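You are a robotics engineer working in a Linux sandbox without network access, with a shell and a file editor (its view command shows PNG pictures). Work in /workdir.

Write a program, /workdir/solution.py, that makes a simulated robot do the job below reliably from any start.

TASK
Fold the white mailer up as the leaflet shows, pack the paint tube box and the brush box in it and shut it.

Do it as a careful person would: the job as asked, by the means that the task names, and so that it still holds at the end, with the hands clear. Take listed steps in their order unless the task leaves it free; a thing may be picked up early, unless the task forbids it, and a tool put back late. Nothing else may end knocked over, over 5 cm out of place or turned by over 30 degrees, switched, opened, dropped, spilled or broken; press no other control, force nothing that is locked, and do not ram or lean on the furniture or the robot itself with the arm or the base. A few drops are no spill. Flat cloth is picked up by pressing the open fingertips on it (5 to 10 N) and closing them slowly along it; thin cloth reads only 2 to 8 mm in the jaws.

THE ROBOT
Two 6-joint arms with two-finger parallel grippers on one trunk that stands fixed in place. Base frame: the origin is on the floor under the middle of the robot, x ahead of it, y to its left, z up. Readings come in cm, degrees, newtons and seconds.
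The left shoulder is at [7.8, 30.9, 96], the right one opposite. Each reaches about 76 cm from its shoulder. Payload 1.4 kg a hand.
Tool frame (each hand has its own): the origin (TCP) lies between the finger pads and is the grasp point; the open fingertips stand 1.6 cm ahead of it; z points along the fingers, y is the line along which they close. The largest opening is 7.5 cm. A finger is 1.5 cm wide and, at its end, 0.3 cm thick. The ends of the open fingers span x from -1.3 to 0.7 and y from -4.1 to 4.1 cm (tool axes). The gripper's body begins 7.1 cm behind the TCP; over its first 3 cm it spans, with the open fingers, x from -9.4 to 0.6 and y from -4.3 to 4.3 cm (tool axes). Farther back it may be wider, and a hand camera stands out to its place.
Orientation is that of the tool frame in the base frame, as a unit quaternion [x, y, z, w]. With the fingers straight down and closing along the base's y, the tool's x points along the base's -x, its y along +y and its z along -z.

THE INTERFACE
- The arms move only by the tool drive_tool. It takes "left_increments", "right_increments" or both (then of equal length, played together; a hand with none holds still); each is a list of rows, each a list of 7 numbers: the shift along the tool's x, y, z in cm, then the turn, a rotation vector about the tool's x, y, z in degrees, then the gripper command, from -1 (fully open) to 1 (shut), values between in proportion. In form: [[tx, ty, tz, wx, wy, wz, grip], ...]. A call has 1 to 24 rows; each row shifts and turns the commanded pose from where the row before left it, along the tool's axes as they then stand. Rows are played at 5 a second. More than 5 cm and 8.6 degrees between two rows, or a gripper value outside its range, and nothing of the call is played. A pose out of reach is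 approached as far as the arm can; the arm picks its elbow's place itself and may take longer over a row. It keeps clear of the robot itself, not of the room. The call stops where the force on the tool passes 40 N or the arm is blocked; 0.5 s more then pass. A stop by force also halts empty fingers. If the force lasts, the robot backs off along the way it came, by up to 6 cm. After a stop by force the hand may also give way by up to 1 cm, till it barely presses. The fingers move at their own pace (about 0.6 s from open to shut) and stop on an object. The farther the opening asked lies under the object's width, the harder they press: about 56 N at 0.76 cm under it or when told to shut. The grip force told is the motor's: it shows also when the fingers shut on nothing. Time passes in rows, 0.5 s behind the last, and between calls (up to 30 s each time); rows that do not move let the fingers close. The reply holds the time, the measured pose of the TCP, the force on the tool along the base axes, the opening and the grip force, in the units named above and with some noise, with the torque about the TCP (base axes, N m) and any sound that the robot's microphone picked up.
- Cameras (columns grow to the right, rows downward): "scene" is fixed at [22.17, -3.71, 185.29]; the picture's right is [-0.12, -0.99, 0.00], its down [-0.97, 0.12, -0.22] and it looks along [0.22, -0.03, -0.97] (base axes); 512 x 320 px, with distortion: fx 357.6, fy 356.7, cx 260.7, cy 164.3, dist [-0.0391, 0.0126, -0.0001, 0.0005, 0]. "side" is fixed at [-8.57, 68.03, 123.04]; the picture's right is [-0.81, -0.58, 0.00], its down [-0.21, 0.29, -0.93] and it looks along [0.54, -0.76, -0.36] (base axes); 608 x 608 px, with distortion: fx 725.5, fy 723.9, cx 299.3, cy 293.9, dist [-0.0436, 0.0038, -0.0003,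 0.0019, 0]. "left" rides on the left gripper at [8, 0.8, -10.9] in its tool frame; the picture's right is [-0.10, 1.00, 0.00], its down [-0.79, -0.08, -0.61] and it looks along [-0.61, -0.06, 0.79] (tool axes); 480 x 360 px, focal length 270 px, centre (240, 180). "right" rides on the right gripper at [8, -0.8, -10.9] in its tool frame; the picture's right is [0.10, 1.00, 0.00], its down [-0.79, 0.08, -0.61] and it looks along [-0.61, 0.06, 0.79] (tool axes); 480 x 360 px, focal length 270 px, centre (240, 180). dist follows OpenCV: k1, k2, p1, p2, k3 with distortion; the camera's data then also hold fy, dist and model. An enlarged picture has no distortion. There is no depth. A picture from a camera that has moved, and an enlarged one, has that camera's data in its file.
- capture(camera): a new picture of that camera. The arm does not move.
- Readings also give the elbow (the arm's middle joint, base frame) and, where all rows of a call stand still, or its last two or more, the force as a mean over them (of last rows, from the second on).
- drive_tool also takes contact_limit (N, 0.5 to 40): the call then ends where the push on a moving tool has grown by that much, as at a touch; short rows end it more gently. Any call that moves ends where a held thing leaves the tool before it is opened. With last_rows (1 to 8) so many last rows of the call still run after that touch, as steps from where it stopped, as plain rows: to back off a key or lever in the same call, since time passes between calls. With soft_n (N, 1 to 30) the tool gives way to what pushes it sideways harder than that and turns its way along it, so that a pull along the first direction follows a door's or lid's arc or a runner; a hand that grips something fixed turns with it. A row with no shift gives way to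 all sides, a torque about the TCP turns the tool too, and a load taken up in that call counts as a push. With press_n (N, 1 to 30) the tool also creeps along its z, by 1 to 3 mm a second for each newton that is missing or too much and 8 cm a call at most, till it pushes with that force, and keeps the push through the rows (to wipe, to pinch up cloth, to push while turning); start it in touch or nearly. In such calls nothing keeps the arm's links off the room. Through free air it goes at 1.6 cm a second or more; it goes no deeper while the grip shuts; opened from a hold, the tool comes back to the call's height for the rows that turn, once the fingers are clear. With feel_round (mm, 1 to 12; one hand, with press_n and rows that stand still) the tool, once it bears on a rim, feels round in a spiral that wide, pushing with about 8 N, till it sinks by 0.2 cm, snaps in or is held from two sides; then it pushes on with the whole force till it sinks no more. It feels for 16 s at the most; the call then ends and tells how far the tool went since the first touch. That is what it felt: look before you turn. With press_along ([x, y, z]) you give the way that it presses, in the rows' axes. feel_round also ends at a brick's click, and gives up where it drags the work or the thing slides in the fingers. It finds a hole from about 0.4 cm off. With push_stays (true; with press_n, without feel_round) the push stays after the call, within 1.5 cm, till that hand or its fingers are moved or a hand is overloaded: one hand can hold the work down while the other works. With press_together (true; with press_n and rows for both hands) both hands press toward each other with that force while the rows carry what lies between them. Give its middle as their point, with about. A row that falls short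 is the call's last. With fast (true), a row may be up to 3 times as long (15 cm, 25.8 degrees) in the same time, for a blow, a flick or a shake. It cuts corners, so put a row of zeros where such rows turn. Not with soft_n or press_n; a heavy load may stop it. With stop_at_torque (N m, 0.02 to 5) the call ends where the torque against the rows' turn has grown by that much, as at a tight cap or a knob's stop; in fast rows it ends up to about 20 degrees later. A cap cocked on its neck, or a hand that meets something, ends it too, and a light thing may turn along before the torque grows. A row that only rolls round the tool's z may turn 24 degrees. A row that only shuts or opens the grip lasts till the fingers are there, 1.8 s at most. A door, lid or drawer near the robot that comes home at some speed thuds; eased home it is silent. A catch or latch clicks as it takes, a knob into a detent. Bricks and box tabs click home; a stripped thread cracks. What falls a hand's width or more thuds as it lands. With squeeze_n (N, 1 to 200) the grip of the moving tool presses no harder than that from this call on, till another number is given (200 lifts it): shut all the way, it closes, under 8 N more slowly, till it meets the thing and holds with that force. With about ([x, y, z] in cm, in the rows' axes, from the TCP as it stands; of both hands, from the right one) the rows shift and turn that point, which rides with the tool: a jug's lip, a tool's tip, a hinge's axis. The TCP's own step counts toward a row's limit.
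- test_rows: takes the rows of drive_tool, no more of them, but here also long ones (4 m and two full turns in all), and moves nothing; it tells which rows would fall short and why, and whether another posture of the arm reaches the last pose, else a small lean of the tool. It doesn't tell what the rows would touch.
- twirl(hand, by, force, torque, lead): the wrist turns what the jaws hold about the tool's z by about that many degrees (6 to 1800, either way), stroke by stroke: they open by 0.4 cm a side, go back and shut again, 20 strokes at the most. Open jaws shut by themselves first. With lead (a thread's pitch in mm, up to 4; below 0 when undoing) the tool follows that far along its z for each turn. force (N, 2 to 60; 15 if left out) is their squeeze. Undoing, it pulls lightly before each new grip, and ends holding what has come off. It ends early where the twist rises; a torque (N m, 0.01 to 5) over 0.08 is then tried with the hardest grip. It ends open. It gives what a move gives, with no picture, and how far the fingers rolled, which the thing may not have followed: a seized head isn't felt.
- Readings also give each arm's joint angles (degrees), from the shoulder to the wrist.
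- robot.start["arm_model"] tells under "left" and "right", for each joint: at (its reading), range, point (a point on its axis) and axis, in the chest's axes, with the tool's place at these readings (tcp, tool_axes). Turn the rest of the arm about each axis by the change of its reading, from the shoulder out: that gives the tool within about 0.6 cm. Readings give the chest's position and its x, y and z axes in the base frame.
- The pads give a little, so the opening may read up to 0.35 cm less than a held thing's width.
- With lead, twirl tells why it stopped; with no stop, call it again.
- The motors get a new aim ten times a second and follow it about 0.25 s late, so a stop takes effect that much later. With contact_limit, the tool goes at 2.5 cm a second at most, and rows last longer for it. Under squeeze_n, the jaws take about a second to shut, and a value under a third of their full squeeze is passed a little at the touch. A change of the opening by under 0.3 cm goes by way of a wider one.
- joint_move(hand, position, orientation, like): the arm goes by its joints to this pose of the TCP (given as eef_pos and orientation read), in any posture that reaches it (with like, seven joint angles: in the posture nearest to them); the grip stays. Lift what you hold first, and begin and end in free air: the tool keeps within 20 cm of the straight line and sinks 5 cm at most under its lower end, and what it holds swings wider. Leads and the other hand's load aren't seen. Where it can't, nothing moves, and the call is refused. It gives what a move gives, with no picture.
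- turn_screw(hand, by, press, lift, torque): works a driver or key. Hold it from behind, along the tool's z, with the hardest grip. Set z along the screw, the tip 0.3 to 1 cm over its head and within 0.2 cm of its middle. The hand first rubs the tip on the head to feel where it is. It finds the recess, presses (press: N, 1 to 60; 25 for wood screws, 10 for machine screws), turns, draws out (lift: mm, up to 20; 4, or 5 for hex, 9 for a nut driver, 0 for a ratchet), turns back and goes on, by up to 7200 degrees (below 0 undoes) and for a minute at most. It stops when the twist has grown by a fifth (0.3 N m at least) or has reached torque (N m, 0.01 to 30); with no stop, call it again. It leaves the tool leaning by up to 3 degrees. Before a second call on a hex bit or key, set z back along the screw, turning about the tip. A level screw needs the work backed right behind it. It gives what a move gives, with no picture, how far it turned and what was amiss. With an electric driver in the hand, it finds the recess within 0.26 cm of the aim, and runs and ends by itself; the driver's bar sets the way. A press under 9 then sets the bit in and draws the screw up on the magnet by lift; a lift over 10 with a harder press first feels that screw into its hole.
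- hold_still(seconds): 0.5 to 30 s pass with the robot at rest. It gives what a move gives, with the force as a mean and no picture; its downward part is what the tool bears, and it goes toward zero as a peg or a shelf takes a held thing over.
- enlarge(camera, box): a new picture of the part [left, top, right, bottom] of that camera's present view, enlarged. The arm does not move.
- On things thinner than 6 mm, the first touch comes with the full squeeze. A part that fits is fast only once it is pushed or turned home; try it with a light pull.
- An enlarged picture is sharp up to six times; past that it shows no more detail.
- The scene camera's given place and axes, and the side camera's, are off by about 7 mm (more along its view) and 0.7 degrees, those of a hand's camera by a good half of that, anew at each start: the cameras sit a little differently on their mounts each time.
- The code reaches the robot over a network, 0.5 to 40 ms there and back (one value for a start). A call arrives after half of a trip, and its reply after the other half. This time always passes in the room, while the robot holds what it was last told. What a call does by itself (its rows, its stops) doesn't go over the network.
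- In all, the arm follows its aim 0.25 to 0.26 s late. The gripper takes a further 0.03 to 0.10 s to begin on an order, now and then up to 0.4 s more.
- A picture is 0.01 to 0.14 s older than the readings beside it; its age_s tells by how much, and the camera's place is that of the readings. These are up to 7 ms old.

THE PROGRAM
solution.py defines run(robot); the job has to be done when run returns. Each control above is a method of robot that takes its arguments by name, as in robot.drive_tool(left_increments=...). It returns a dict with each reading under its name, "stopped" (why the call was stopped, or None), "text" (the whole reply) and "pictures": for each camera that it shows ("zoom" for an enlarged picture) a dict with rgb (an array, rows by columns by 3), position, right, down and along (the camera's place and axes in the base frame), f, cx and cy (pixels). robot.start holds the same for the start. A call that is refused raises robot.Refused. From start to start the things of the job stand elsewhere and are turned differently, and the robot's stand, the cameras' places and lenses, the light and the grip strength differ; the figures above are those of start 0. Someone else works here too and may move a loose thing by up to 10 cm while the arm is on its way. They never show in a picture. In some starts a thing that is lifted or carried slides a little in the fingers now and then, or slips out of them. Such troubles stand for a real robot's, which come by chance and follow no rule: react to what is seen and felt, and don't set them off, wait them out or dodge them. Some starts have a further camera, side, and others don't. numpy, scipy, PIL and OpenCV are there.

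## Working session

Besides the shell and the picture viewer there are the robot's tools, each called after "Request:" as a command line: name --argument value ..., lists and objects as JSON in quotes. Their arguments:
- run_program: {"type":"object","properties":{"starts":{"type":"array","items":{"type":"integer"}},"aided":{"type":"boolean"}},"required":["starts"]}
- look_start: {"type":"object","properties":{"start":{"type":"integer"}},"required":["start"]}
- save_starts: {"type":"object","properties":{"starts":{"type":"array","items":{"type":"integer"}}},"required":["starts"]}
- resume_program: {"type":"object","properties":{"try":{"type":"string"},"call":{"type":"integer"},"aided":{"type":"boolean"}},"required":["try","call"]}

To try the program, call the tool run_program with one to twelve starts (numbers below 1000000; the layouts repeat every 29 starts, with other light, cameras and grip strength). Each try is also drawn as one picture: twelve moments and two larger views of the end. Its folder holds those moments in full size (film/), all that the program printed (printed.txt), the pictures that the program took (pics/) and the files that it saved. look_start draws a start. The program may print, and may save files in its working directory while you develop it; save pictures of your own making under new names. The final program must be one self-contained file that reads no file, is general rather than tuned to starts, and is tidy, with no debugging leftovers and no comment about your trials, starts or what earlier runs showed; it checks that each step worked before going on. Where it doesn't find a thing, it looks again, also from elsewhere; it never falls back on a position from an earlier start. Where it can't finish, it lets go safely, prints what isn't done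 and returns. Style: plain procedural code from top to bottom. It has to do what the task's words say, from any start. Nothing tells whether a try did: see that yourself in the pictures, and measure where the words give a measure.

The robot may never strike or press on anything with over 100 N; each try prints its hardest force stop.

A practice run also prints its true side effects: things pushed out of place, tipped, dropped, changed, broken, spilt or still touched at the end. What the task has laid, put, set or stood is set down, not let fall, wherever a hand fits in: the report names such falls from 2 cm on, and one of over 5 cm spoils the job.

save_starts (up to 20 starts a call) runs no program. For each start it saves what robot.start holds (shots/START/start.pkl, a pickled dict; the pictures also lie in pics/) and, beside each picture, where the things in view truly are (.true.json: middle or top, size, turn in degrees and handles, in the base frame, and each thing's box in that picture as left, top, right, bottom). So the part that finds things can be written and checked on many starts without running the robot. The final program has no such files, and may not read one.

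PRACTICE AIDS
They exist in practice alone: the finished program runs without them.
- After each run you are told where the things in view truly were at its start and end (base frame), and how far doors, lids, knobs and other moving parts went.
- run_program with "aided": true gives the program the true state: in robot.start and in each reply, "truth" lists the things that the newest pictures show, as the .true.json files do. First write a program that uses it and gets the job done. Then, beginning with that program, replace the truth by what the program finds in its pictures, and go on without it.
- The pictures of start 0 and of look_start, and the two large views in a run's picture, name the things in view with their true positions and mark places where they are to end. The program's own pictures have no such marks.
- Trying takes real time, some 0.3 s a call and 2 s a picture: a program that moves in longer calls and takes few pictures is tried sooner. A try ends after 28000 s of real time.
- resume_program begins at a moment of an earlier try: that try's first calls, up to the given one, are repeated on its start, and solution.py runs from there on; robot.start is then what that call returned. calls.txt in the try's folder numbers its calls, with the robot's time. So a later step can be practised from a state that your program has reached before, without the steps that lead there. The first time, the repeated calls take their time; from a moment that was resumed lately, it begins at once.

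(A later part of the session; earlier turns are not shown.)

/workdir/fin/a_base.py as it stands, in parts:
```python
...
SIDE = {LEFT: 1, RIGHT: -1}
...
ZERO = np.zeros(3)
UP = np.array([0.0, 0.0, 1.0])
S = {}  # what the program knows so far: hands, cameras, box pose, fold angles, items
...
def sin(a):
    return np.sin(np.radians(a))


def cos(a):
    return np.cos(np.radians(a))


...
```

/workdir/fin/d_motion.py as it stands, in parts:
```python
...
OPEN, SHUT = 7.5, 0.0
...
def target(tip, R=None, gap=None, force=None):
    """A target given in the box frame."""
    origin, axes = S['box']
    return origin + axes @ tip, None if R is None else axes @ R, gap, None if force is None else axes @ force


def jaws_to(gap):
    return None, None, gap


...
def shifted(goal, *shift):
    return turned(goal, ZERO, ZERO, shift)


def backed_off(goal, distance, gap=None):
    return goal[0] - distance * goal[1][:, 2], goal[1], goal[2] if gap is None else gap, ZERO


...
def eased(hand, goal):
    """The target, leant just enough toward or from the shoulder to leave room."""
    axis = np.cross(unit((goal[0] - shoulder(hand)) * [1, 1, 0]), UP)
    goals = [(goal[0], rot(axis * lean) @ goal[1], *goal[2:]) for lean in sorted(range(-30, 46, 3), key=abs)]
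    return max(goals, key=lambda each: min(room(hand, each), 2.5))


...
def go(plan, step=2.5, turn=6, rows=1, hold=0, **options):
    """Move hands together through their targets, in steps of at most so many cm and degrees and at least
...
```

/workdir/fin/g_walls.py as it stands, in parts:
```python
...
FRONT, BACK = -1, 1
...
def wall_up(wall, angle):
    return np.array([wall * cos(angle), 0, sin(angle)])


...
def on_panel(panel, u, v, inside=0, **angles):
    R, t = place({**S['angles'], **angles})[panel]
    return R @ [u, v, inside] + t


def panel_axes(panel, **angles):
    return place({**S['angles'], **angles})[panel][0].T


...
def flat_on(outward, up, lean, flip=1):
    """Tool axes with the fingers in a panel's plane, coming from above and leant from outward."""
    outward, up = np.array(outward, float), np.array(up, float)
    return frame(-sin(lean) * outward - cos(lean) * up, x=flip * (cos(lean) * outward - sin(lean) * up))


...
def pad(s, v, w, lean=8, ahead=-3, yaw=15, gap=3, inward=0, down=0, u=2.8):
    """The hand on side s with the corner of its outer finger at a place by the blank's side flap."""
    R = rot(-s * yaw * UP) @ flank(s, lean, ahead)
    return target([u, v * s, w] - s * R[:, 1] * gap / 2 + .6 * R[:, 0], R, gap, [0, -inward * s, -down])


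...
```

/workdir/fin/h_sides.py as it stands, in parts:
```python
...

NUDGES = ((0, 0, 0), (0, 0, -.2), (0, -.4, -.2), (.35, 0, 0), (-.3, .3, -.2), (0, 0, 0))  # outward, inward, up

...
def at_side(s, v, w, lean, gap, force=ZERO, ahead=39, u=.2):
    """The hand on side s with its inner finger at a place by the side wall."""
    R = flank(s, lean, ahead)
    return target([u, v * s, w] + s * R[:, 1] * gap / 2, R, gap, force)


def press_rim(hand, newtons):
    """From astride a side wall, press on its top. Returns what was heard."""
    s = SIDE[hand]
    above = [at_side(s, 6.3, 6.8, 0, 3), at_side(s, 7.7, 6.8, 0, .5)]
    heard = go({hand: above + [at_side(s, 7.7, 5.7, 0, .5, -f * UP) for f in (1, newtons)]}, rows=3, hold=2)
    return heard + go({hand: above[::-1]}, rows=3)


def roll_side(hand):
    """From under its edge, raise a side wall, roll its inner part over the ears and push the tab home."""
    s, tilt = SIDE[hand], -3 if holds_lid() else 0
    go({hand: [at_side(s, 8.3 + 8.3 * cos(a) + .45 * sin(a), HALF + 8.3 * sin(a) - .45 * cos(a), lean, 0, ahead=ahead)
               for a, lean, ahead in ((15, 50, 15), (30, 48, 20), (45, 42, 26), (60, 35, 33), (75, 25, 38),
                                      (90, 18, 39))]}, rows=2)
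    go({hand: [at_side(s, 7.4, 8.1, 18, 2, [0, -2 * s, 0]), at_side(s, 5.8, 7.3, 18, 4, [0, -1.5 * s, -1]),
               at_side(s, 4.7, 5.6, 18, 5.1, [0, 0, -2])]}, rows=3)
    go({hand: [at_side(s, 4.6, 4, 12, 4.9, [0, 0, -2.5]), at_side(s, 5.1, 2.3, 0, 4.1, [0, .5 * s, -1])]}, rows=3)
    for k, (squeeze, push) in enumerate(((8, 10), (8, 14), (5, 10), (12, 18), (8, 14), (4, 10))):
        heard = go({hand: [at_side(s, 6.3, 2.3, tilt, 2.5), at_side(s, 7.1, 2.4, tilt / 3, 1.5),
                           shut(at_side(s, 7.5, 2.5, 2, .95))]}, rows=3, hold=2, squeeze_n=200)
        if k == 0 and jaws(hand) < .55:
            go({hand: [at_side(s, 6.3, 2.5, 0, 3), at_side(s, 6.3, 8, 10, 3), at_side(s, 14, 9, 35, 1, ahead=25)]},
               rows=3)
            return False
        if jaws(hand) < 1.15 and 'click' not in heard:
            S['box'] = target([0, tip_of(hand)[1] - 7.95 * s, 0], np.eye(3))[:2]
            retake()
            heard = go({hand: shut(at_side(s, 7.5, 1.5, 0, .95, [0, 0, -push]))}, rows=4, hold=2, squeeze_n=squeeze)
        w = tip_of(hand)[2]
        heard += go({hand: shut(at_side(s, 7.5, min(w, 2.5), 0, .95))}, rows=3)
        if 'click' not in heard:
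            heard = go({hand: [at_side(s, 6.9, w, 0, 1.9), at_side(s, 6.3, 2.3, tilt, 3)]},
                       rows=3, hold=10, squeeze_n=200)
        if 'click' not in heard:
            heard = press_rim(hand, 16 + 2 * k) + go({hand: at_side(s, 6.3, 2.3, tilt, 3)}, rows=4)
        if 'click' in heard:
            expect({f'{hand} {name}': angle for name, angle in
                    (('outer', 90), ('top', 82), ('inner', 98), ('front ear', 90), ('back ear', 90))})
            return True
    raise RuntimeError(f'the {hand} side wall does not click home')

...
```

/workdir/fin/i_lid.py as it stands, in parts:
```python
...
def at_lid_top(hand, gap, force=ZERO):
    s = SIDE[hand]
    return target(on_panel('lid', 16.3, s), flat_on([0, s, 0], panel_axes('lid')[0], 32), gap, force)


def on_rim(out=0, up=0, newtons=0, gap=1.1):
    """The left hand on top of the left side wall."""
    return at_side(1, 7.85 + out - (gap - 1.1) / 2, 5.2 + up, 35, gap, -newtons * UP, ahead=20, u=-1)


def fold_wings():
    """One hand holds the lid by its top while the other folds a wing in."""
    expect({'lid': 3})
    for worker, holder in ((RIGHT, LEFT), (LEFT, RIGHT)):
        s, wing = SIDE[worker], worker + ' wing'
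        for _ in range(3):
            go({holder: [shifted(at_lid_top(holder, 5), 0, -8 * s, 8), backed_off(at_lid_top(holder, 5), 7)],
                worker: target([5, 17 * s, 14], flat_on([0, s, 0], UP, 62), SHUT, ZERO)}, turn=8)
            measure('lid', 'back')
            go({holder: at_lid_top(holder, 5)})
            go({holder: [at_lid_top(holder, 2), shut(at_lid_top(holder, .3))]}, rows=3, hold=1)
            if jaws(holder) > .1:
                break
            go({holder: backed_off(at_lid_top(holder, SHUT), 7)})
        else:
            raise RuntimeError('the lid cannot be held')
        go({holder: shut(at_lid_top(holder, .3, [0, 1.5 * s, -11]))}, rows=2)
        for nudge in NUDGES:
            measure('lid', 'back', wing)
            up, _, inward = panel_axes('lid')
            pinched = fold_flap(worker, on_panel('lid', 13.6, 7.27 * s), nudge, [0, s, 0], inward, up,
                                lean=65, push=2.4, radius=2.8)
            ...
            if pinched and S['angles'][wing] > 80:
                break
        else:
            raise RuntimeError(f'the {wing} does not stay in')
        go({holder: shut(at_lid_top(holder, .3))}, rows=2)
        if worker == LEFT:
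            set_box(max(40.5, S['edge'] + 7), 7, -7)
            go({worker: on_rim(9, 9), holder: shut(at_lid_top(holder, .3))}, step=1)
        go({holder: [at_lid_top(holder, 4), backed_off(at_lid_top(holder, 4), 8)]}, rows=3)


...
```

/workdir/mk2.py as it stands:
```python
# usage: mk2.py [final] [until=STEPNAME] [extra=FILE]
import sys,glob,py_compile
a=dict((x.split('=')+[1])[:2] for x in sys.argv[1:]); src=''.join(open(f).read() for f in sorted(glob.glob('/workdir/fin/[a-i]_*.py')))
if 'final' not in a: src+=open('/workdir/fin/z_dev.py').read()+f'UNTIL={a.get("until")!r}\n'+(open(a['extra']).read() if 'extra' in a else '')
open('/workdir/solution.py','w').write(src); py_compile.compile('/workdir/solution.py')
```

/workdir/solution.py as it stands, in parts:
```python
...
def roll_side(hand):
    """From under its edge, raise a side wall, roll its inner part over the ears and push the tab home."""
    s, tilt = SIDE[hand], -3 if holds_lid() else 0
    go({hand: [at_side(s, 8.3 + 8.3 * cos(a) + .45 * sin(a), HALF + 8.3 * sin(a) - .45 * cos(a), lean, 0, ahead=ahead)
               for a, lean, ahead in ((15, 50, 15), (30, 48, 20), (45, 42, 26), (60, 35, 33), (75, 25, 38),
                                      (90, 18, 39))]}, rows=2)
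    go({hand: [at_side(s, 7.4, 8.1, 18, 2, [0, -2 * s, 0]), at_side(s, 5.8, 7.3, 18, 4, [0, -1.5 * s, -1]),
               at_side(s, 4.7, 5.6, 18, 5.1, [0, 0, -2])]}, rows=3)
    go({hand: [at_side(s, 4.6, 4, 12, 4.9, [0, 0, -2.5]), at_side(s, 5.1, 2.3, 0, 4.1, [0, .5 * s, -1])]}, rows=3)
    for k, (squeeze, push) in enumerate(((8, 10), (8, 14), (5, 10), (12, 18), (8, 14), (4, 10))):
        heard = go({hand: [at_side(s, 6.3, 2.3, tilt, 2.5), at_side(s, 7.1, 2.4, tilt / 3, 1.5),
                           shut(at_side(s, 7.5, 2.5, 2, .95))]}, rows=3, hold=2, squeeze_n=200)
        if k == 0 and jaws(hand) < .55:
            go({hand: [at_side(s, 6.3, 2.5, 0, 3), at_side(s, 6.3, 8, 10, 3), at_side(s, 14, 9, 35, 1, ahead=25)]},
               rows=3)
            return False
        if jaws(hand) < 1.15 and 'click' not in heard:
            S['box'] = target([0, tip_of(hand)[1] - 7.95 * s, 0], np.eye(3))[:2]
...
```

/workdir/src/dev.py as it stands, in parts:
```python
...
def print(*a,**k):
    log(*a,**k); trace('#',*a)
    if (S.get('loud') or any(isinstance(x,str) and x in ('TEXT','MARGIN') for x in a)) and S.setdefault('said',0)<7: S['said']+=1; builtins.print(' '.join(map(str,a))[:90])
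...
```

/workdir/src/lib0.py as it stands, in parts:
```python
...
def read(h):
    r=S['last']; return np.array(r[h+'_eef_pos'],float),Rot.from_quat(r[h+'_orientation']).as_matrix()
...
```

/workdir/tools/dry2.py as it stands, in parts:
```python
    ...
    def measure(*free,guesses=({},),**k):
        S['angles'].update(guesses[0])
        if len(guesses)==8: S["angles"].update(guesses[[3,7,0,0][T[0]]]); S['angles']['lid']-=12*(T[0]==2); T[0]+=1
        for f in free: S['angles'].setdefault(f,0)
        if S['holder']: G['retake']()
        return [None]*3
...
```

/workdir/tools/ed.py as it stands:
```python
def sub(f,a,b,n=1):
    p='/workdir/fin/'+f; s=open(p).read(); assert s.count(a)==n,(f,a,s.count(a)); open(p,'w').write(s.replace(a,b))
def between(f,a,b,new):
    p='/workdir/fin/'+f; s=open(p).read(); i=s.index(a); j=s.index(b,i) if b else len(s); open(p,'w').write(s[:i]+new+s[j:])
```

```bash
cd /workdir && sed -n 1,175p fin/g_walls.py; for s in 74 89; do grep -E "scoop" runs/072_start$s/trace.txt | cut -c1-220; done
```

```text
# ---------------------------------------------------------------- places and hand poses on the mailer
# s is 1 for the left side and -1 for the right. One hand holds the mailer, the other works on it.

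FRONT, BACK = -1, 1
WALLS = {FRONT: 'front', BACK: 'back'}


def roles():
    """The holding hand's side, that hand, and the working hand."""
    return S['side'], *HANDS[::S['side']]


def shut(goal):
    return goal[0], goal[1], SHUT, goal[3]


def pushing(goal, force):
    return *goal[:3], S['box'][1] @ force


def wall_up(wall, angle):
    return np.array([wall * cos(angle), 0, sin(angle)])


def wall_swing(wall, angle):
    return np.array([-wall * sin(angle), 0, cos(angle)])


def on_wall(wall, height, angle, v, outside=0):
    return [wall * 4.4, v, HALF] + height * wall_up(wall, angle) - outside * wall_swing(wall, angle)


def on_panel(panel, u, v, inside=0, **angles):
    R, t = place({**S['angles'], **angles})[panel]
    return R @ [u, v, inside] + t


def panel_axes(panel, **angles):
    return place({**S['angles'], **angles})[panel][0].T


def flank(s, lean, ahead):
    """Tool axes that close across the box, with the fingers leant inward from side s, and ahead."""
    return pointing(-90 * s, lean, 180) @ rot([0, -ahead, 0])


def flat_on(outward, up, lean, flip=1):
    """Tool axes with the fingers in a panel's plane, coming from above and leant from outward."""
    outward, up = np.array(outward, float), np.array(up, float)
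    return frame(-sin(lean) * outward - cos(lean) * up, x=flip * (cos(lean) * outward - sin(lean) * up))


def held(rise=0, force=ZERO):
    """The holding hand's target where it took hold of the mailer."""
    return shifted(target(*S['grip'], SHUT, force), 0, 0, rise)


# ---------------------------------------------------------------- back wall and lid

def pad(s, v, w, lean=8, ahead=-3, yaw=15, gap=3, inward=0, down=0, u=2.8):
    """The hand on side s with the corner of its outer finger at a place by the blank's side flap."""
    R = rot(-s * yaw * UP) @ flank(s, lean, ahead)
    return target([u, v * s, w] - s * R[:, 1] * gap / 2 + .6 * R[:, 0], R, gap, [0, -inward * s, -down])


def floor_pin(s, w, newtons=0, u=-1.8, v=6):
    """The working hand's open fingers over the floor, when the hand on side s holds."""
    return target([u, -v * s, w], pointing(90 * s, 40, -90 * s), 4, -newtons * UP)


def scoop_room(s):
    holder, worker = HANDS[::s]
    return min(4, *(room(worker, floor_pin(s, w, 0, 1.2)) for w in (0, 7)),
               *(room(holder, pad(s, *each)) for each in ((19.8, 4), (19, 0), (18, 1.4, 25, 30), (15, 1, 50, 30, 0))))


def set_flat_station(s):
    """Plan the flat blank to lie where the hand on side s has room to take it and tilt it."""
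    x = S['home'][0]
    set_box(max(np.clip(x - 2, 29.8, 38), S['edge'] + 5), 2 * s, -s * np.clip(2 * (36 - x), 0, 8))


def slide_blank(s):
    """Slide the flat blank to its station under the fingertips of both hands."""
    def pins(w, newtons=0):
        return {hand: eased(hand, floor_pin(-side, w, newtons)) for hand, side in SIDE.items()}

    go(pins(7), step=3.5, turn=8)
    go(pins(1))
    go(pins(.3, 5), rows=3)
    set_flat_station(s)
    go(pins(.3, 5), step=.8, turn=3)
    go(pins(1), rows=3)
    go(pins(7))


def scoop(u, lean, push):
    """With the floor pinned, get the jaws on to a side flap. A finger pressed against the flap's edge flips it
    up once, after which it stays just off the table; the second time the finger rolls in under it."""
    def edge(v, w, *angles, **forces):
        return pad(s, v, w, *angles, u=u, **forces)

    for _ in range(4):
        S['side'] = max((1, -1), key=lambda s: scoop_room(s) + .01 * s * (S['box'][0][1] - 2))
        s, holder, worker = roles()
        if scoop_room(s) < .8:
            slide_blank(s)
        go({holder: pad(s, 19.8, 4), worker: floor_pin(s, 7, 0, 1.2)}, step=3.5, turn=8)
        before = S['box'][0]
        measure()
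        if np.linalg.norm(S['box'][0] - before) < 1.5:
            break
    go({holder: edge(19.5, .6), worker: floor_pin(s, 1, 0, 1.2)})
    go({holder: [edge(19.3, 0), edge(19.3, 0, down=2), edge(18.8, 0, inward=.8, down=2),
                 edge(18.45, 0, inward=2.5, down=2)], worker: [floor_pin(s, .25, f, 1.2) for f in (5, 10)]}, rows=2)
    go({holder: [edge(18.45, 0, inward=2.5), edge(18.35, 1.5, inward=2.5), edge(19.6, 1.2, lean)]}, step=.8, turn=8)
    go({holder: [edge(19.5, 0, lean), edge(19.3, 0, lean, down=2), edge(18.8, 0, lean, inward=.8, down=2),
                 edge(18.45, 0, lean, inward=push, down=2)]}, rows=2)
    go({holder: [edge(*each, inward=push) for each in ((18.45, 0, lean), (18.4, .7, lean + 2, 0),
                                                       (18.35, 1.4, lean + 15, 30), (18.2, 1.6, 50, 30, 0))]},
       step=.7, turn=8)
    go({holder: [edge(v, w, 50, 30, 0, inward=1) for v, w in ((17, 2.4), (15.5, 1.8), (14.8, 1))]}, step=.7)
    closing = [pad(s, 14.8, .6, 50, 30, 0, gap, u=2.6) for gap in (2.4, 1.8, 1.2, .6, .3)]
    go({holder: closing[:-1] + [shut(closing[-1])]}, rows=2, hold=2)
    go({worker: [floor_pin(s, 1, 0, 1.2), floor_pin(s, 7, 0, 1.2)]})
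    if jaws(holder) < .1:
        go({holder: [pad(s, 14.8, 1.5, 50, 30, 0), pad(s, 17, 6, 50, 30, 0)]})
        return False
    expect({holder + ' inner': 22, holder + ' top': 16})
    measure()
    S['grip'] = pose_in_box(now(holder))
    return True


def raise_back_off_table():
    """Take the blank by a side and tilt it against the table, so that back wall and lid stay raised a little."""
    for manner in ((2.8, 16, 2.5), (3.1, 10, 3.2), (2.5, 12, 2.2)) * 3:
        if not scoop(*manner):
            continue
        s, holder, worker = roles()
        set_flat_station(s)
        go({holder: held(.2), worker: floor_pin(s, 10, 0, 1.2, 16)})
        tilts = [turned(held(), [4.4, 0, 0], [0, a, 0], [0, 0, -.3 * a / 45]) for a in np.linspace(0, 45, 5)]
        go({holder: tilts}, hold=8)
        go({holder: tilts[::-1]})
        go({worker: floor_pin(s, 8, v=7)})
        expect({'back': 11})
        measure('back')
        kept = jaws(holder) > .1
        if kept:
            go({worker: [floor_pin(s, 3), floor_pin(s, .8)]})
            go({worker: floor_pin(s, .25, 10)}, rows=4)
        loose = backed_off(held(.5), 0, 3)
        go({holder: loose}, rows=3)
        go({holder: [shifted(loose, 0, 5.5 * s, .3), shifted(loose, 0, 6 * s, 6)]})
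        expect({holder + ' inner': 11, holder + ' top': 5})
        if kept:
            return
    raise RuntimeError('the flat mailer cannot be taken up')


def under_lid(s, angle, height, v, gap, lean, ahead=0, lift=0, drop=0):
    """The hand on side s with its lower finger under the lid, which lies in line with the back wall."""
    R = frame(flank(s, lean, ahead)[:, 2], y=-s * wall_swing(BACK, angle))
    below = HALF + (6.73 - v) * .83 * cos(angle) + drop
    return target(on_wall(BACK, height, angle, v * s, below) - s * R[:, 1] * gap / 2, R, gap,
                  lift * wall_swing(BACK, angle))


def lid_at(wall, lid, force=ZERO, rise=0):
    """The holding hand on the lid, with back wall and lid at these angles to the table."""
    goal = turned(held(0, force), [4.4, 0, 5.02], [0, 90 - lid, 0])
    return shifted(goal, *(on_wall(BACK, 4.87, wall, 0) - [4.4, 0, 5.02 - rise]))


34 scoop:11 l [1.1 6.1 7. ] e[-0.1  0.1 -0. ] F[-1  0  1] g3.98 r [  1.7 -18.5   4.3] e[-0.1  0.1  0.1] F[0 0 1] g3.03 |  @46.7 13.9 y-18 t0
# 37 scoop:13 sc 178/0 moved [-0.  -0.1] e [0.3 0.4] -0.6 |  @46.7 13.9 y-18 t0
38 scoop:16 l [1.2 6.  1. ] e[-0.  0. -0.] F[1 0 0] g3.98 r [  1.8 -18.2   0.8] e[ 0.  0. -0.] F[0 1 0] g3.03 |  @46.7 13.9 y-18 t0
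39 scoop:17 l [1.1 6.3 0.4] e[-0.1  0.3  0.1] F[-1 -1 12] g3.98 r [  1.8 -17.    0.1] e[ 0.   0.2 -0.1] F[ 0 -3  0] g3.05 |  @46.7 13.9 y-18 t0
40 scoop:19 l [1.1 6.3 0.4] e[-0.1  0.3  0.1] F[-3  1 11] g3.98 r [  2.  -18.4   1.6] e[ 0.1  0.  -0. ] F[ 0  1 -1] g3.02 | Rin=1 Rtop=1 @46.7 13.9 y-18 t0
41 scoop:20 l [1.1 6.3 0.4] e[-0.1  0.3  0.1] F[-1  0 12] g3.98 r [  1.9 -17.1   0.3] e[ 0.   0.1 -0.1] F[-1 -3  2] g3.04 | Rin=1 @46.7 13.9 y-18 t0
42 scoop:22 l [1.1 6.3 0.4] e[-0.1  0.3  0.1] F[-2  1 12] g3.98 r [  2.3 -16.7   2.7] e[-0.   0.3  0.2] F[ 1  0 -1] g3.04 | Rin=4 Rout=8 Rtop=5 @46.7 13.9 y-18 t0
43 scoop:25 l [1.2 6.4 0.3] e[-0.   0.4  0.1] F[-3 -1 13] g3.98 r [  3.  -15.3   1.5] e[ 0.7 -1.7 -0.5] F[ -2 -11   8] g3.06 | Rin=7 Rout=4 Rtop=7 @46.7 14.0 y-18 t0
# 44 scoop:27 TEXT ['stopped in row 2 (right hand): the force on the tool passed its limit at 40 N (the readings are from after the']
45 scoop:27 l [1.2 6.5 0.3] e[-0.   0.5  0.1] F[-1  2 15] g4.00 r [  3.1 -14.9   1.4] e[ 1.  -0.4  0.9] F[ 0 -5  5] g0.25 | Rin=30 Rtop=9 @46.8 14.3 y-19 t0
46 scoop:28 l [1.1 5.9 6.8] e[-0.1 -0.1 -0.2] F[ 2  0 -1] g4.00 r [  2.9 -14.6   1.4] e[ 0.8 -0.2  0.9] F[ 0 -1  2] g0.25 | Rin=29 Rtop=10 @46.5 14.7 y-18 t0
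# 49 scoop:33 sc 178/0 moved [-0.1  0.8] e [0.4 0.4] -0.3 | Rin=29 Rtop=10 @46.5 14.7 y-18 t0
34 scoop:11 l [1.3 6.1 7.2] e[0.1 0.1 0.2] F[-4 -1  0] g4.00 r [  1.9 -18.5   4.4] e[ 0.1 -0.   0.1] F[-2 -2  0] g3.02 |  @48.6 7.9 y-21 t0
# 37 scoop:13 sc 174/0 moved [-0. -0.] e [-1.3 -0.6] -0.2 |  @48.6 7.9 y-21 t0
38 scoop:16 l [1.4 6.  1.3] e[ 0.2 -0.   0.3] F[ 0 -1  0] g4.00 r [  1.9 -18.2   1. ] e[0.  0.  0.2] F[0 1 1] g3.02 |  @48.6 7.9 y-21 t0
39 scoop:17 l [1.  6.2 0.1] e[-0.2  0.2 -0.1] F[-1  0 12] g3.98 r [  2.  -17.    0.1] e[ 0.1  0.2 -0.1] F[ 1 -2  1] g3.08 |  @48.6 7.9 y-21 t0
40 scoop:19 l [1.  6.2 0.1] e[-0.2  0.2 -0.1] F[ 0  1 11] g3.98 r [  2.  -18.5   1.6] e[ 0.1 -0.1 -0.1] F[2 1 0] g3.03 | Rin=1 Rtop=1 @48.6 7.9 y-21 t0
41 scoop:20 l [1.  6.2 0.1] e[-0.2  0.2 -0.1] F[ 0  0 11] g3.99 r [  1.8 -17.1   0.4] e[-0.   0.1 -0.1] F[ 1 -2  2] g3.04 | Rin=1 Rtop=1 @48.6 7.9 y-21 t0
42 scoop:22 l [1.  6.2 0.1] e[-0.2  0.2 -0.1] F[ 0  0 11] g3.98 r [  2.2 -17.1   2.5] e[-0.1 -0.1 -0.1] F[ 2 -2  0] g3.04 | Rin=3 Rout=5 Rtop=4 @48.6 8.0 y-21 t0
# 43 scoop:25 TEXT ['stopped in row 8 (right hand): the force on the tool passed its limit at 40 N (the readings are from after the']
44 scoop:25 l [1.  6.2 0.1] e[-0.2  0.2 -0.2] F[-1  1 13] g3.98 r [  3.  -14.7   2. ] e[ 0.8 -1.1  0. ] F[-1 -6  3] g3.08 | Rin=7 Rout=7 Rtop=8 @48.6 8.1 y-21 t0
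45 scoop:27 l [1.  6.3 0.1] e[-0.2  0.3 -0.2] F[ 0  0 14] g3.98 r [  2.7 -14.6   1.3] e[ 0.6 -0.1  0.8] F[1 0 2] g0.20 | Rin=25 Rtop=15 @48.6 8.2 y-22 t0
46 scoop:28 l [1.2 5.9 6.8] e[-0.  -0.1 -0.2] F[-1  0  1] g4.00 r [  2.6 -14.5   1.4] e[ 0.5 -0.   0.8] F[1 0 2] g0.21 | Rin=25 Rtop=14 @48.3 8.4 y-21 t0
# 49 scoop:33 sc 142/0 moved [-0.2  0.4] e [-1.2 -0.7] -0.4 | Rin=25 Rout=1 Rtop=14 @48.3 8.4 y-21 t0
```

```bash
cd /workdir && cat tools/dry2.py | head -50; for r in runs/07[012]_start*; do echo -n "$r "; grep -E " scoop:25 " $r/trace.txt | grep -v TEXT | head -1 | sed -E 's/^[0-9]+ scoop:25//' | cut -c1-200; done
```

```text
# kinematic dry run of the fin code over blank poses: least room per stage
import sys,glob,numpy as np,pickle
from scipy.spatial.transform import Rotation as Rot
src=''.join(open(f).read() for f in sorted(glob.glob('/workdir/fin/[a-i]_*.py')))
def dry(x,y,yaw,lim=1.5):
    G={}; exec(src,G); S=G['S']; HANDS=G['HANDS']; G['STIFFNESS']=np.full(6,1e9); G['LAG_UP']=G['LAG_DOWN']=np.zeros(6); out={}; T=[0]
    class F:
        class Refused(Exception): pass
        P={h:[np.array([28,22.*s,98]),G['pointing'](0,0,180),7.5] for h,s in G['SIDE'].items()}
        def reply(s):
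            r={'stopped':None,'text':'click' if sys._getframe(3).f_code.co_name=='press_rim' else '','clock':0} if hasattr(s,'on') else {}; s.on=1
            for h,(p,R,g) in s.P.items(): r.update({h+'_eef_pos':p,h+'_orientation':Rot.from_matrix(R).as_quat(),h+'_finger_gap':max(g,.9)})
            return r
        def drive_tool(s,**kw):
            f=sys._getframe(2); w='%s:%d'%(f.f_code.co_name,f.f_lineno-f.f_code.co_firstlineno)
            for h in HANDS:
                for r in kw.get(h+'_increments',[]):
                    r=np.array(r); p,R,g=s.P[h]; s.P[h]=[p+R@r[:3],R@G['rot'](r[3:6]),(1-r[6])*3.75]; p,R,g=s.P[h]
                    v=G['room'](h,(p+R@G['TIP'],R)); q,m=G['inverse'](h,p,R)
                    if v<lim and v<out.get(f.f_code.co_name,(99,))[0]: out[f.f_code.co_name]=(round(v,1),w,h[0],'joint' if abs(m/3-v)<1e-6 else 'trunk',q.round().astype(int).tolist() if abs(m/3-v)<1e-6 else G['links'](h,q)[0][2].round(1).tolist())
            return s.reply()
        def hold_still(s,**k): return s.reply()
    R=F(); S.update(robot=R,last=R.reply(),angles={},items={},tints={},holder=None,carrier=None,upset=False)
    for h in HANDS: S[h]={'errors':np.zeros(12),'mount':np.zeros(3),'gap':7.5}; G['resync'](h)
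    G['set_box'](x,y,yaw); S['home']=S['box'][0]; S['edge']=min(33.5,x-8)
    def measure(*free,guesses=({},),**k):
        S['angles'].update(guesses[0])
        if len(guesses)==8: S["angles"].update(guesses[[3,7,0,0][T[0]]]); S['angles']['lid']-=12*(T[0]==2); T[0]+=1
        for f in free: S['angles'].setdefault(f,0)
        if S['holder']: G['retake']()
        return [None]*3
    G.update(measure=measure,capture=lambda c:None,seated=lambda v:v,in_tray=lambda *a:True,offset_in_hand=lambda *a:np.zeros(3),item_in=lambda v,h:S['items'].get(h,(S['spots'][h],0,True)),place_in_tray=lambda v,h:np.array([2.,1,1]),holds_item=lambda h:True)
    S['overview']=None
    for n,f in G['STEPS'][1:]: f()
    G['let_go']()
    print((x,y,yaw),'first holder',HANDS[S['side']>0][0],*['\n    '+' '.join(map(str,v)) for v in out.values()])
if __name__=='__main__':
    for a in sys.argv[1:]: dry(*map(float,a.split(',')))
runs/070_start58  l [0.8 6.5 0.3] e[-0.4  0.5  0.1] F[-2  2 14] g3.98 r [  3.  -15.1   1.6] e[ 0.7 -1.5 -0.4] F[ 0 -5  2] g3.05 | Rin=8 Rout=5 Rtop=8 @41.1 -4.8 y-1 t0
runs/070_start59  l [ 3.2 15.2  2. ] e[1.  1.6 0.1] F[1 5 2] g3.07 r [ 0.8 -6.1  0.5] e[-0.4 -0.1  0.3] F[-1 -2 14] g4.01 | Lin=10 Lout=5 Ltop=10 @46.3 4.8 y1 t0
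runs/070_start60  l [ 0.9  6.2 -0.1] e[-0.3  0.2 -0.3] F[-2 -1 12] g3.98 r [  2.9 -14.5   1.9] e[ 0.6 -0.9 -0.1] F[ 0 -3  1] g3.03 | Lbe=1 Lfe=1 Lout=1 Rin=6 Rout=9 Rtop=6 @48.4 8.4 y-22 t0
runs/070_start61  l [1.  6.2 0.3] e[-0.2  0.2  0.1] F[-1  1 13] g4.02 r [  3.1 -15.4   1.2] e[ 0.8 -1.8 -0.8] F[ 0 -8  3] g3.03 | Rin=9 Rout=1 Rtop=9 @46.6 9.6 y-12 t0
runs/070_start62  l [0.9 6.3 0.4] e[-0.3  0.3  0.1] F[-2  4 18] g4.00 r [  3.3 -15.2   1.6] e[ 1.  -1.6 -0.3] F[-1 -7  2] g2.97 | Rin=12 Rtop=12 @32.0 8.4 y10 t0
runs/070_start63  l [ 2.3 13.7  1.6] e[ 0.   0.1 -0.3] F[1 1 0] g3.06 r [ 0.8 -6.3  0.4] e[-0.4 -0.3  0.2] F[-3 -1 14] g3.99 | Lin=7 Lout=12 Ltop=8 @37.4 7.3 y2 t0
runs/070_start64  l [ 2.8 14.6  1.5] e[ 0.5  1.  -0.5] F[1 4 2] g3.03 r [ 1.1 -6.2  0.3] e[-0.1 -0.2  0. ] F[ 0 -2 12] g4.01 | Lin=6 Lout=6 Ltop=6 @45.8 -4.6 y23 t0
runs/070_start65  l [ 3.1 15.3  1.6] e[ 0.8  1.7 -0.3] F[-1  6  2] g3.10 r [ 1.  -6.2  0.6] e[-0.2 -0.2  0.3] F[-3 -5 21] g3.99 | Lin=10 Lout=2 Ltop=11 @28.4 5.0 y-18 t0
runs/070_start70  l [ 2.7 15.3  2. ] e[0.4 1.7 0.1] F[0 6 1] g3.05 r [ 1.2 -6.4  0.6] e[-0.  -0.4  0.3] F[-2 -4 16] g3.99 | Lin=11 Lout=3 Ltop=11 @36.7 13.3 y-27 t0
runs/070_start74 runs/070_start75  l [ 3.1 15.3  1.8] e[ 0.8  1.6 -0.2] F[0 7 2] g3.01 r [ 1.  -6.4  0.4] e[-0.2 -0.4  0.2] F[-3 -3 14] g3.97 | Lin=12 Lout=2 Ltop=12 @38.5 11.5 y0 t0
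runs/070_start89  l [0.9 6.3 0.1] e[-0.3  0.3 -0.2] F[-1  1 12] g4.03 r [  3.  -14.4   1.9] e[ 0.8 -0.8 -0. ] F[-1 -8  4] g3.03 | Rin=8 Rout=6 Rtop=9 @48.6 8.1 y-21 t0
runs/071_start59  l [ 3.3 15.1  2.1] e[1.  1.5 0.2] F[0 4 1] g3.03 r [ 0.9 -6.1  0.5] e[-0.3 -0.1  0.2] F[-2 -1 13] g3.98 | Lin=10 Lout=5 Ltop=10 @46.3 4.8 y1 t0
runs/071_start60  l [ 1.   6.2 -0. ] e[-0.2  0.2 -0.3] F[ 0  0 11] g4.00 r [  3.3 -14.6   1.7] e[ 1.  -1.  -0.3] F[ 1 -5  2] g3.00 | Rin=9 Rout=5 Rtop=9 @48.6 8.1 y-21 t0
runs/071_start62  l [0.9 6.3 0.4] e[-0.3  0.3  0.1] F[-3  3 18] g4.00 r [  3.3 -15.1   1.6] e[ 1.  -1.5 -0.3] F[ 0 -6  2] g2.97 | Rin=11 Rout=2 Rtop=11 @32.0 8.4 y10 t0
runs/071_start66  l [ 2.1 13.7  1.7] e[-0.2  0.1 -0.2] F[-1  2  1] g2.94 r [ 0.9 -6.2  0.5] e[-0.3 -0.2  0.3] F[-4 -6 22] g3.94 | Lin=6 Lout=12 Ltop=7 @31.9 -2.0 y-19 t0
runs/071_start67  l [ 3.4 14.9  1.6] e[ 1.1  1.3 -0.3] F[1 3 0] g3.08 r [ 0.9 -6.3  0.5] e[-0.3 -0.3  0.2] F[-1 -1 13] g3.99 | Lin=9 Lout=4 Ltop=9 @42.7 1.8 y8 t0
runs/071_start68  l [1.  6.3 0.5] e[-0.2  0.3  0.3] F[-4  3 15] g3.96 r [  3.2 -15.1   1.6] e[ 0.9 -1.4 -0.3] F[ 1 -6  3] g3.06 | Rin=10 Rout=3 Rtop=10 @37.8 -2.8 y1 t0
runs/071_start69  l [ 2.4 14.1  1.7] e[ 0.1  0.5 -0.2] F[0 1 1] g2.98 r [ 1.1 -6.3  0.4] e[-0.1 -0.3  0.1] F[-2 -3 15] g4.01 | Lin=7 Lout=11 Ltop=8 @40.1 12.0 y-22 t0
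runs/071_start70  l [ 2.7 15.2  2.1] e[0.5 1.6 0.1] F[-1  5  1] g3.08 r [ 1.2 -6.5  0.6] e[-0.  -0.5  0.3] F[-2 -3 16] g4.00 | Lin=11 Lout=4 Ltop=11 @36.8 13.3 y-28 t0
runs/071_start71  l [0.7 6.5 0.3] e[-0.5  0.5  0.1] F[-2  2 14] g4.00 r [  3.  -15.2   1.9] e[ 0.7 -1.6 -0.1] F[ 0 -6  0] g3.02 | Rin=9 Rout=4 Rtop=9 @43.4 -4.2 y7 t0
runs/071_start73  l [ 3.  15.3  1.6] e[ 0.7  1.7 -0.3] F[0 6 2] g2.99 r [ 0.6 -6.1  0.4] e[-0.6 -0.1  0.1] F[-2 -1 13] g3.98 | Lin=9 Lout=4 Ltop=9 @49.0 3.7 y1 t0
runs/071_start74  l [1.2 6.3 0.3] e[-0.   0.3  0.1] F[ 0  0 13] g4.01 r [  3.  -15.3   1.4] e[ 0.8 -1.7 -0.5] F[ -2 -10   7] g3.06 | Rin=8 Rout=2 Rtop=9 @46.8 14.0 y-18 t0
runs/071_start75  l [ 3.2 15.   1.8] e[ 0.9  1.4 -0.2] F[1 5 0] g3.07 r [ 0.8 -6.3  0.4] e[-0.4 -0.3  0.2] F[-3 -3 14] g3.99 | Lin=9 Lout=6 Ltop=9 @38.4 11.6 y1 t0
runs/072_start59  l [ 3.3 15.1  2. ] e[1.  1.5 0.1] F[-1  7  1] g3.02 r [ 0.9 -6.1  0.5] e[-0.3 -0.1  0.2] F[-2 -2 14] g3.99 | Lin=10 Lout=5 Ltop=10 @46.3 4.8 y1 t0
runs/072_start60  l [ 1.1  6.3 -0. ] e[-0.1  0.3 -0.3] F[-1  0 11] g4.01 r [  3.2 -14.5   1.9] e[ 0.9 -0.9 -0.1] F[ 1 -5  2] g3.09 | Rin=8 Rout=6 Rtop=8 @48.6 8.2 y-21 t0
runs/072_start67  l [ 3.3 15.1  1.6] e[ 1.   1.5 -0.3] F[1 7 2] g3.05 r [ 0.9 -6.2  0.5] e[-0.3 -0.2  0.2] F[-2 -2 13] g3.98 | Lin=11 Lout=2 Ltop=12 @42.8 1.8 y8 t0
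runs/072_start69  l [ 2.5 15.3  1.9] e[ 0.3  1.7 -0.1] F[-2  6  1] g2.99 r [ 1.1 -6.3  0.4] e[-0.1 -0.3  0.1] F[-2 -3 16] g4.01 | Lin=10 Lout=4 Ltop=10 @40.1 12.0 y-22 t0
runs/072_start72  l [ 3.4 15.3  1.7] e[ 1.1  1.7 -0.3] F[1 5 1] g2.98 r [ 0.9 -6.3  0.5] e[-0.3 -0.3  0.2] F[-1 -5 19] g4.00 | Lin=12 Lout=2 Ltop=12 @29.7 8.1 y-10 t0
runs/072_start74  l [1.2 6.4 0.3] e[-0.   0.4  0.1] F[-3 -1 13] g3.98 r [  3.  -15.3   1.5] e[ 0.7 -1.7 -0.5] F[ -2 -11   8] g3.06 | Rin=7 Rout=4 Rtop=7 @46.7 14.0 y-18 t0
runs/072_start75  l [ 3.2 15.2  1.8] e[ 0.9  1.6 -0.1] F[1 5 2] g3.07 r [ 0.9 -6.4  0.4] e[-0.3 -0.4  0.2] F[-2 -2 15] g3.98 | Lin=10 Lout=4 Ltop=11 @38.5 11.5 y1 t0
runs/072_start76  l [ 2.6 15.2  1.9] e[ 0.3  1.6 -0.1] F[-1  4  2] g3.01 r [ 1.3 -6.5  0.4] e[ 0.1 -0.5  0.2] F[-1 -5 16] g3.99 | Lin=11 Lout=3 Ltop=12 @33.5 14.0 y-28 t0
runs/072_start77  l [1.1 6.4 0.4] e[-0.1  0.4  0.2] F[-2  2 16] g3.99 r [  3.1 -15.    2.3] e[ 0.8 -1.4  0.3] F[ 0 -5  1] g3.04 | Rin=10 Rout=7 Rtop=10 @42.1 -0.9 y21 t0
runs/072_start87  l [0.9 6.3 0.4] e[-0.3  0.3  0.1] F[-3  2 14] g3.93 r [  3.1 -15.    1.8] e[ 0.8 -1.4 -0.1] F[ 0 -4  2] g3.05 | Rin=8 Rout=5 Rtop=9 @41.0 -4.8 y-1 t0
runs/072_start89  l [1.  6.2 0.1] e[-0.2  0.2 -0.2] F[-1  1 13] g3.98 r [  3.  -14.7   2. ] e[ 0.8 -1.1  0. ] F[-1 -6  3] g3.08 | Rin=7 Rout=7 Rtop=8 @48.6 8.1 y-21 t0
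runs/072_start90  l [0.9 6.4 0.3] e[-0.3  0.4  0.1] F[-3  1 11] g4.01 r [  3.1 -14.8   1.6] e[ 0.8 -1.2 -0.3] F[ 1 -4  2] g2.99 | Rin=8 Rout=7 Rtop=8 @46.5 9.6 y-13 t0
```

```bash
cd /workdir && cat > /tmp/e1.py <<'EOF'
exec(open('/workdir/tools/ed.py').read())
sub('g_walls.py',"((17, 2.4), (15.5, 1.8), (14.8, 1))","((17, 2.4), (16.2, 1.7), (15.9, 1))",1)
sub('g_walls.py',"closing = [pad(s, 14.8, .6, 50, 30, 0, gap, u=2.6)","closing = [pad(s, 15.1 + gap / 4, .8, 50, 30, 0, gap, u=2.8)",1)
between('h_sides.py','def press_rim(','def roll_side(','''def press_rim(hand, newtons):
    """From astride a side wall, press on its top while the outer finger backs the wall. Returns what was heard."""
    def corner(w, lean, gap, force=ZERO):
        return at_side(s, 8.45 - gap * cos(lean), w + gap * sin(lean), lean, gap, force)

    s = SIDE[hand]
    way = [corner(2.6, 0, 2.2), corner(4.2, 20, 2.6), corner(4.5, 42, 2.4), corner(4.7, 42, 1.3)]
    pressing = [corner(4.6, 42, .9, [0, -f * s / 6, -f]) for f in (2, newtons)]
    return go({hand: way + pressing}, rows=3, hold=2) + go({hand: [pressing[0], way[2]]}, rows=3)


def roll_over(hand):
    """With the outer finger behind a raised side wall, turn its inner part down with the other one."""
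    s = SIDE[hand]
    return go({hand: [at_side(s, 5.8, 7.3, 18, 4, [0, -1.5 * s, -1]), at_side(s, 4.7, 5.6, 18, 5.1, [0, 0, -2]),
                      at_side(s, 4.6, 4, 12, 4.9, [0, 0, -2.5]), at_side(s, 5.1, 2.3, 0, 4.1, [0, .5 * s, -1])]},
              rows=3)


''')
EOF
cat tools/ed.py; grep -n "def retake" -A12 fin/e_look.py
```

```text
def sub(f,a,b,n=1):
    p='/workdir/fin/'+f; s=open(p).read(); assert s.count(a)==n,(f,a,s.count(a)); open(p,'w').write(s.replace(a,b))
def between(f,a,b,new):
    p='/workdir/fin/'+f; s=open(p).read(); i=s.index(a); j=s.index(b,i) if b else len(s); open(p,'w').write(s[:i]+new+s[j:])
118:def retake():
119-    """Note where along the mailer the holding hand now has it."""
120-    (tip, R), (old, Q) = pose_in_box(now(S['holder'])), S['grip']
121-    turn = atan(np.cross(Q[:, 1], R[:, 1])[2], Q[:2, 1] @ R[:2, 1])
122-    S['grip'] = np.array([old[0] if holds_lid() else tip[0], tip[1], old[2]]), rot(turn * UP) @ Q
123-
124-
125-def holds_lid():
126-    return S['grip'][0][2] > 8
127-
128-
129-def search_item(hand):
130-    """Look for a hand's item from above, from one place after another."""
```

```bash
cd /workdir && cat > /tmp/e1.py <<'EOF'
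exec(open('/workdir/tools/ed.py').read())
sub('g_walls.py',"((17, 2.4), (15.5, 1.8), (14.8, 1))","((17, 2.4), (16.2, 1.7), (15.9, 1))",1)
sub('g_walls.py',"closing = [pad(s, 14.8, .6, 50, 30, 0, gap, u=2.6)","closing = [pad(s, 15.1 + gap / 4, .8, 50, 30, 0, gap)",1)
sub('g_walls.py',"[pad(s, 14.8, 1.5, 50, 30, 0), pad(s, 17, 6","[pad(s, 15.5, 1.5, 50, 30, 0), pad(s, 17, 6",1)
between('h_sides.py','def press_rim(','def roll_side(','''def press_rim(hand, newtons):
    """From astride a side wall, press on its top while the outer finger backs the wall. Returns what was heard."""
    def corner(w, lean, gap, force=ZERO):
        return at_side(s, 8.45 - gap * cos(lean), w + gap * sin(lean), lean, gap, force)

    s = SIDE[hand]
    way = [corner(2.6, 0, 2.2), corner(4.2, 20, 2.6), corner(4.4, 42, 2.4), corner(4.6, 42, 1.4)]
    pressing = [corner(4.55, 42, .95, [0, -f * s / 6, -f]) for f in (2, newtons)]
    return go({hand: way + pressing}, rows=3, hold=2) + go({hand: [pressing[0], way[2]]}, rows=3)


''')
sub('h_sides.py','''    go({hand: [at_side(s, 7.4, 8.1, 18, 2, [0, -2 * s, 0]), at_side(s, 5.8, 7.3, 18, 4, [0, -1.5 * s, -1]),
               at_side(s, 4.7, 5.6, 18, 5.1, [0, 0, -2])]}, rows=3)
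    go({hand: [at_side(s, 4.6, 4, 12, 4.9, [0, 0, -2.5]), at_side(s, 5.1, 2.3, 0, 4.1, [0, .5 * s, -1])]}, rows=3)
''','''    rolling = [(7.4, 8.1, 18, 2, [0, -2 * s, 0]), (5.8, 7.3, 18, 4, [0, -1.5 * s, -1]), (4.7, 5.6, 18, 5.1, [0, 0, -2]),
               (4.6, 4, 12, 4.9, [0, 0, -2.5]), (5.1, 2.3, 0, 4.1, [0, .5 * s, -1])]
    go({hand: [at_side(s, *each) for each in rolling[:3]]}, rows=3)
    go({hand: [at_side(s, *each) for each in rolling[3:]]}, rows=3)
''')
sub('h_sides.py','''        if 'click' not in heard:
            heard = press_rim(hand, 16 + 2 * k) + go({hand: at_side(s, 6.3, 2.3, tilt, 3)}, rows=4)
''','''        if 'click' not in heard and k >= PRESS_FROM:
            heard = press_rim(hand, 14 + 2 * k) + go({hand: [at_side(s, *each) for each in rolling[2:]]}, rows=3)
''')
sub('h_sides.py',"NUDGES = (","PRESS_FROM = 0\nNUDGES = (")
sub('i_lid.py','''def on_rim(''','''def over_lid_top(hand, gap, aside=0):
    return eased(hand, shifted(backed_off(at_lid_top(hand, gap), 8.3), 0, aside * SIDE[hand], 0))


def on_rim(''')
sub('i_lid.py','''            go({holder: [shifted(at_lid_top(holder, 5), 0, -8 * s, 8), backed_off(at_lid_top(holder, 5), 7)],
                worker: target([5, 17 * s, 14], flat_on([0, s, 0], UP, 62), SHUT, ZERO)}, turn=8)
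            measure('lid', 'back')
            go({holder: at_lid_top(holder, 5)})
''','''            go({holder: [over_lid_top(holder, 5, 5), over_lid_top(holder, 5)],
                worker: target([5, 17 * s, 14], flat_on([0, s, 0], UP, 62), 4, ZERO)}, turn=8)
            measure('lid', 'back')
            go({holder: [over_lid_top(holder, 5), at_lid_top(holder, 5)], worker: jaws_to(SHUT)}, rows=2)
''')
sub('i_lid.py',"go({holder: backed_off(at_lid_top(holder, SHUT), 7)})","go({holder: over_lid_top(holder, SHUT)})")
sub('i_lid.py',"backed_off(at_lid_top(holder, 4), 8)]}, rows=3)","over_lid_top(holder, 4)]}, rows=3)")
EOF
python3 /tmp/e1.py && export OMP_NUM_THREADS=1 && sed -i "s/'click' if sys._getframe(3).f_code.co_name=='press_rim'/'click' if sys._getframe(3).f_code.co_name=='press_rim'/" tools/dry2.py && python3 tools/dry2.py 41,-5,-1 49,8,-21 28,5,-18 46,-5,23 && cat > /tmp/t.py <<'EOF'
import glob,numpy as np
src=''.join(open(f).read() for f in sorted(glob.glob('/workdir/fin/[a-i]_*.py')))
G={}; exec(src,G); S=G['S']; np.set_printoptions(precision=1,suppress=True)
for h in G['HANDS']: S[h]={'errors':np.zeros(12),'mount':np.zeros(3)}
for x,yaw in ((38,-6),(40,0),(41,5)):
  for back,lid in ((78,-3),(86,3),(90,6)):
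    G['set_box'](x,1,yaw); S['angles']={'back':back,'lid':lid}
    o=[]
    for h in G['HANDS']:
        a=G['at_lid_top'](h,5); b=G['over_lid_top'](h,5)
        o+=[h,round(G['room'](h,a),1),round(G['room'](h,G['backed_off'](a,8.3)),1),round(G['room'](h,b),1),round(np.linalg.norm(G['rvec'](a[1].T@b[1])))]
    print(x,yaw,back,lid,*o)
EOF
python3 /tmp/t.py
```

```text
(41.0, -5.0, -1.0) first holder r
(49.0, 8.0, -21.0) first holder r
(28.0, 5.0, -18.0) first holder l
(46.0, -5.0, 23.0) first holder l
38 -6 78 -3 left 2.6 -5.9 4.4 12 right 8.4 1.8 4.2 3
38 -6 86 3 left 13.3 7.8 7.8 0 right 16.5 11.7 11.7 0
38 -6 90 6 left 17.5 12.3 12.3 0 right 19.9 15.3 15.3 0
40 0 78 -3 left 3.1 -5.7 3.2 9 right 1.0 -7.4 3.1 9
40 0 86 3 left 13.8 8.7 8.7 0 right 13.8 8.8 8.8 0
40 0 90 6 left 17.9 13.1 13.1 0 right 17.9 13.3 13.3 0
41 5 78 -3 left 4.7 -3.5 5.0 9 right -6.4 -15.6 3.9 15
41 5 86 3 left 14.7 9.8 9.8 0 right 11.6 6.3 6.3 0
41 5 90 6 left 18.5 14.0 14.0 0 right 16.2 11.5 11.5 0
```

```bash
cd /workdir && cat > /tmp/e1.py <<'EOF'
exec(open('/workdir/tools/ed.py').read())
sub('i_lid.py','''    s = SIDE[hand]
    return target(on_panel('lid', 16.3, s), flat_on([0, s, 0], panel_axes('lid')[0], 32), gap, force)''','''    s, up = SIDE[hand], wall_up(BACK, max(82, S['angles']['back'] + S['angles']['lid']))
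    return target(on_panel('lid', 16.3, s), flat_on([0, s, 0], up, 32), gap, force)''')
EOF
python3 /tmp/e1.py; export OMP_NUM_THREADS=1; python3 /tmp/t.py; sed "s/        for f in free: S\['angles'\].setdefault(f,0)/&\n        if sys._getframe(1).f_code.co_name in ('fold_wings','fold_tuck') and 'tuck' not in S['angles']: S['angles'].update(back=79,lid=-3)/" tools/dry2.py > /tmp/dry3.py; python3 /tmp/dry3.py 41,-5,-1 49,8,-21
```

```text
38 -6 78 -3 left 7.8 1.1 3.5 3 right 12.1 6.8 6.8 0
38 -6 86 3 left 13.3 7.8 7.8 0 right 16.5 11.7 11.7 0
38 -6 90 6 left 17.5 12.3 12.3 0 right 19.9 15.3 15.3 0
40 0 78 -3 left 8.4 2.0 4.5 3 right 8.1 1.6 4.4 3
40 0 86 3 left 13.8 8.7 8.7 0 right 13.8 8.8 8.8 0
40 0 90 6 left 17.9 13.1 13.1 0 right 17.9 13.3 13.3 0
41 5 78 -3 left 9.5 3.7 3.7 0 right 2.4 -4.8 2.8 6
41 5 86 3 left 14.7 9.8 9.8 0 right 11.6 6.3 6.3 0
41 5 90 6 left 18.5 14.0 14.0 0 right 16.2 11.5 11.5 0
(41.0, -5.0, -1.0) first holder r
(49.0, 8.0, -21.0) first holder r
```

```bash
cd /workdir && python3 mk2.py "until=roll the other side wall" && sed -i 's/enumerate(((8, 10), (8, 14), (5, 10)/enumerate(((8, -2), (8, 10), (8, 14), (5, 10)/' solution.py && grep -c "(8, -2)" solution.py
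```

```text
1
```

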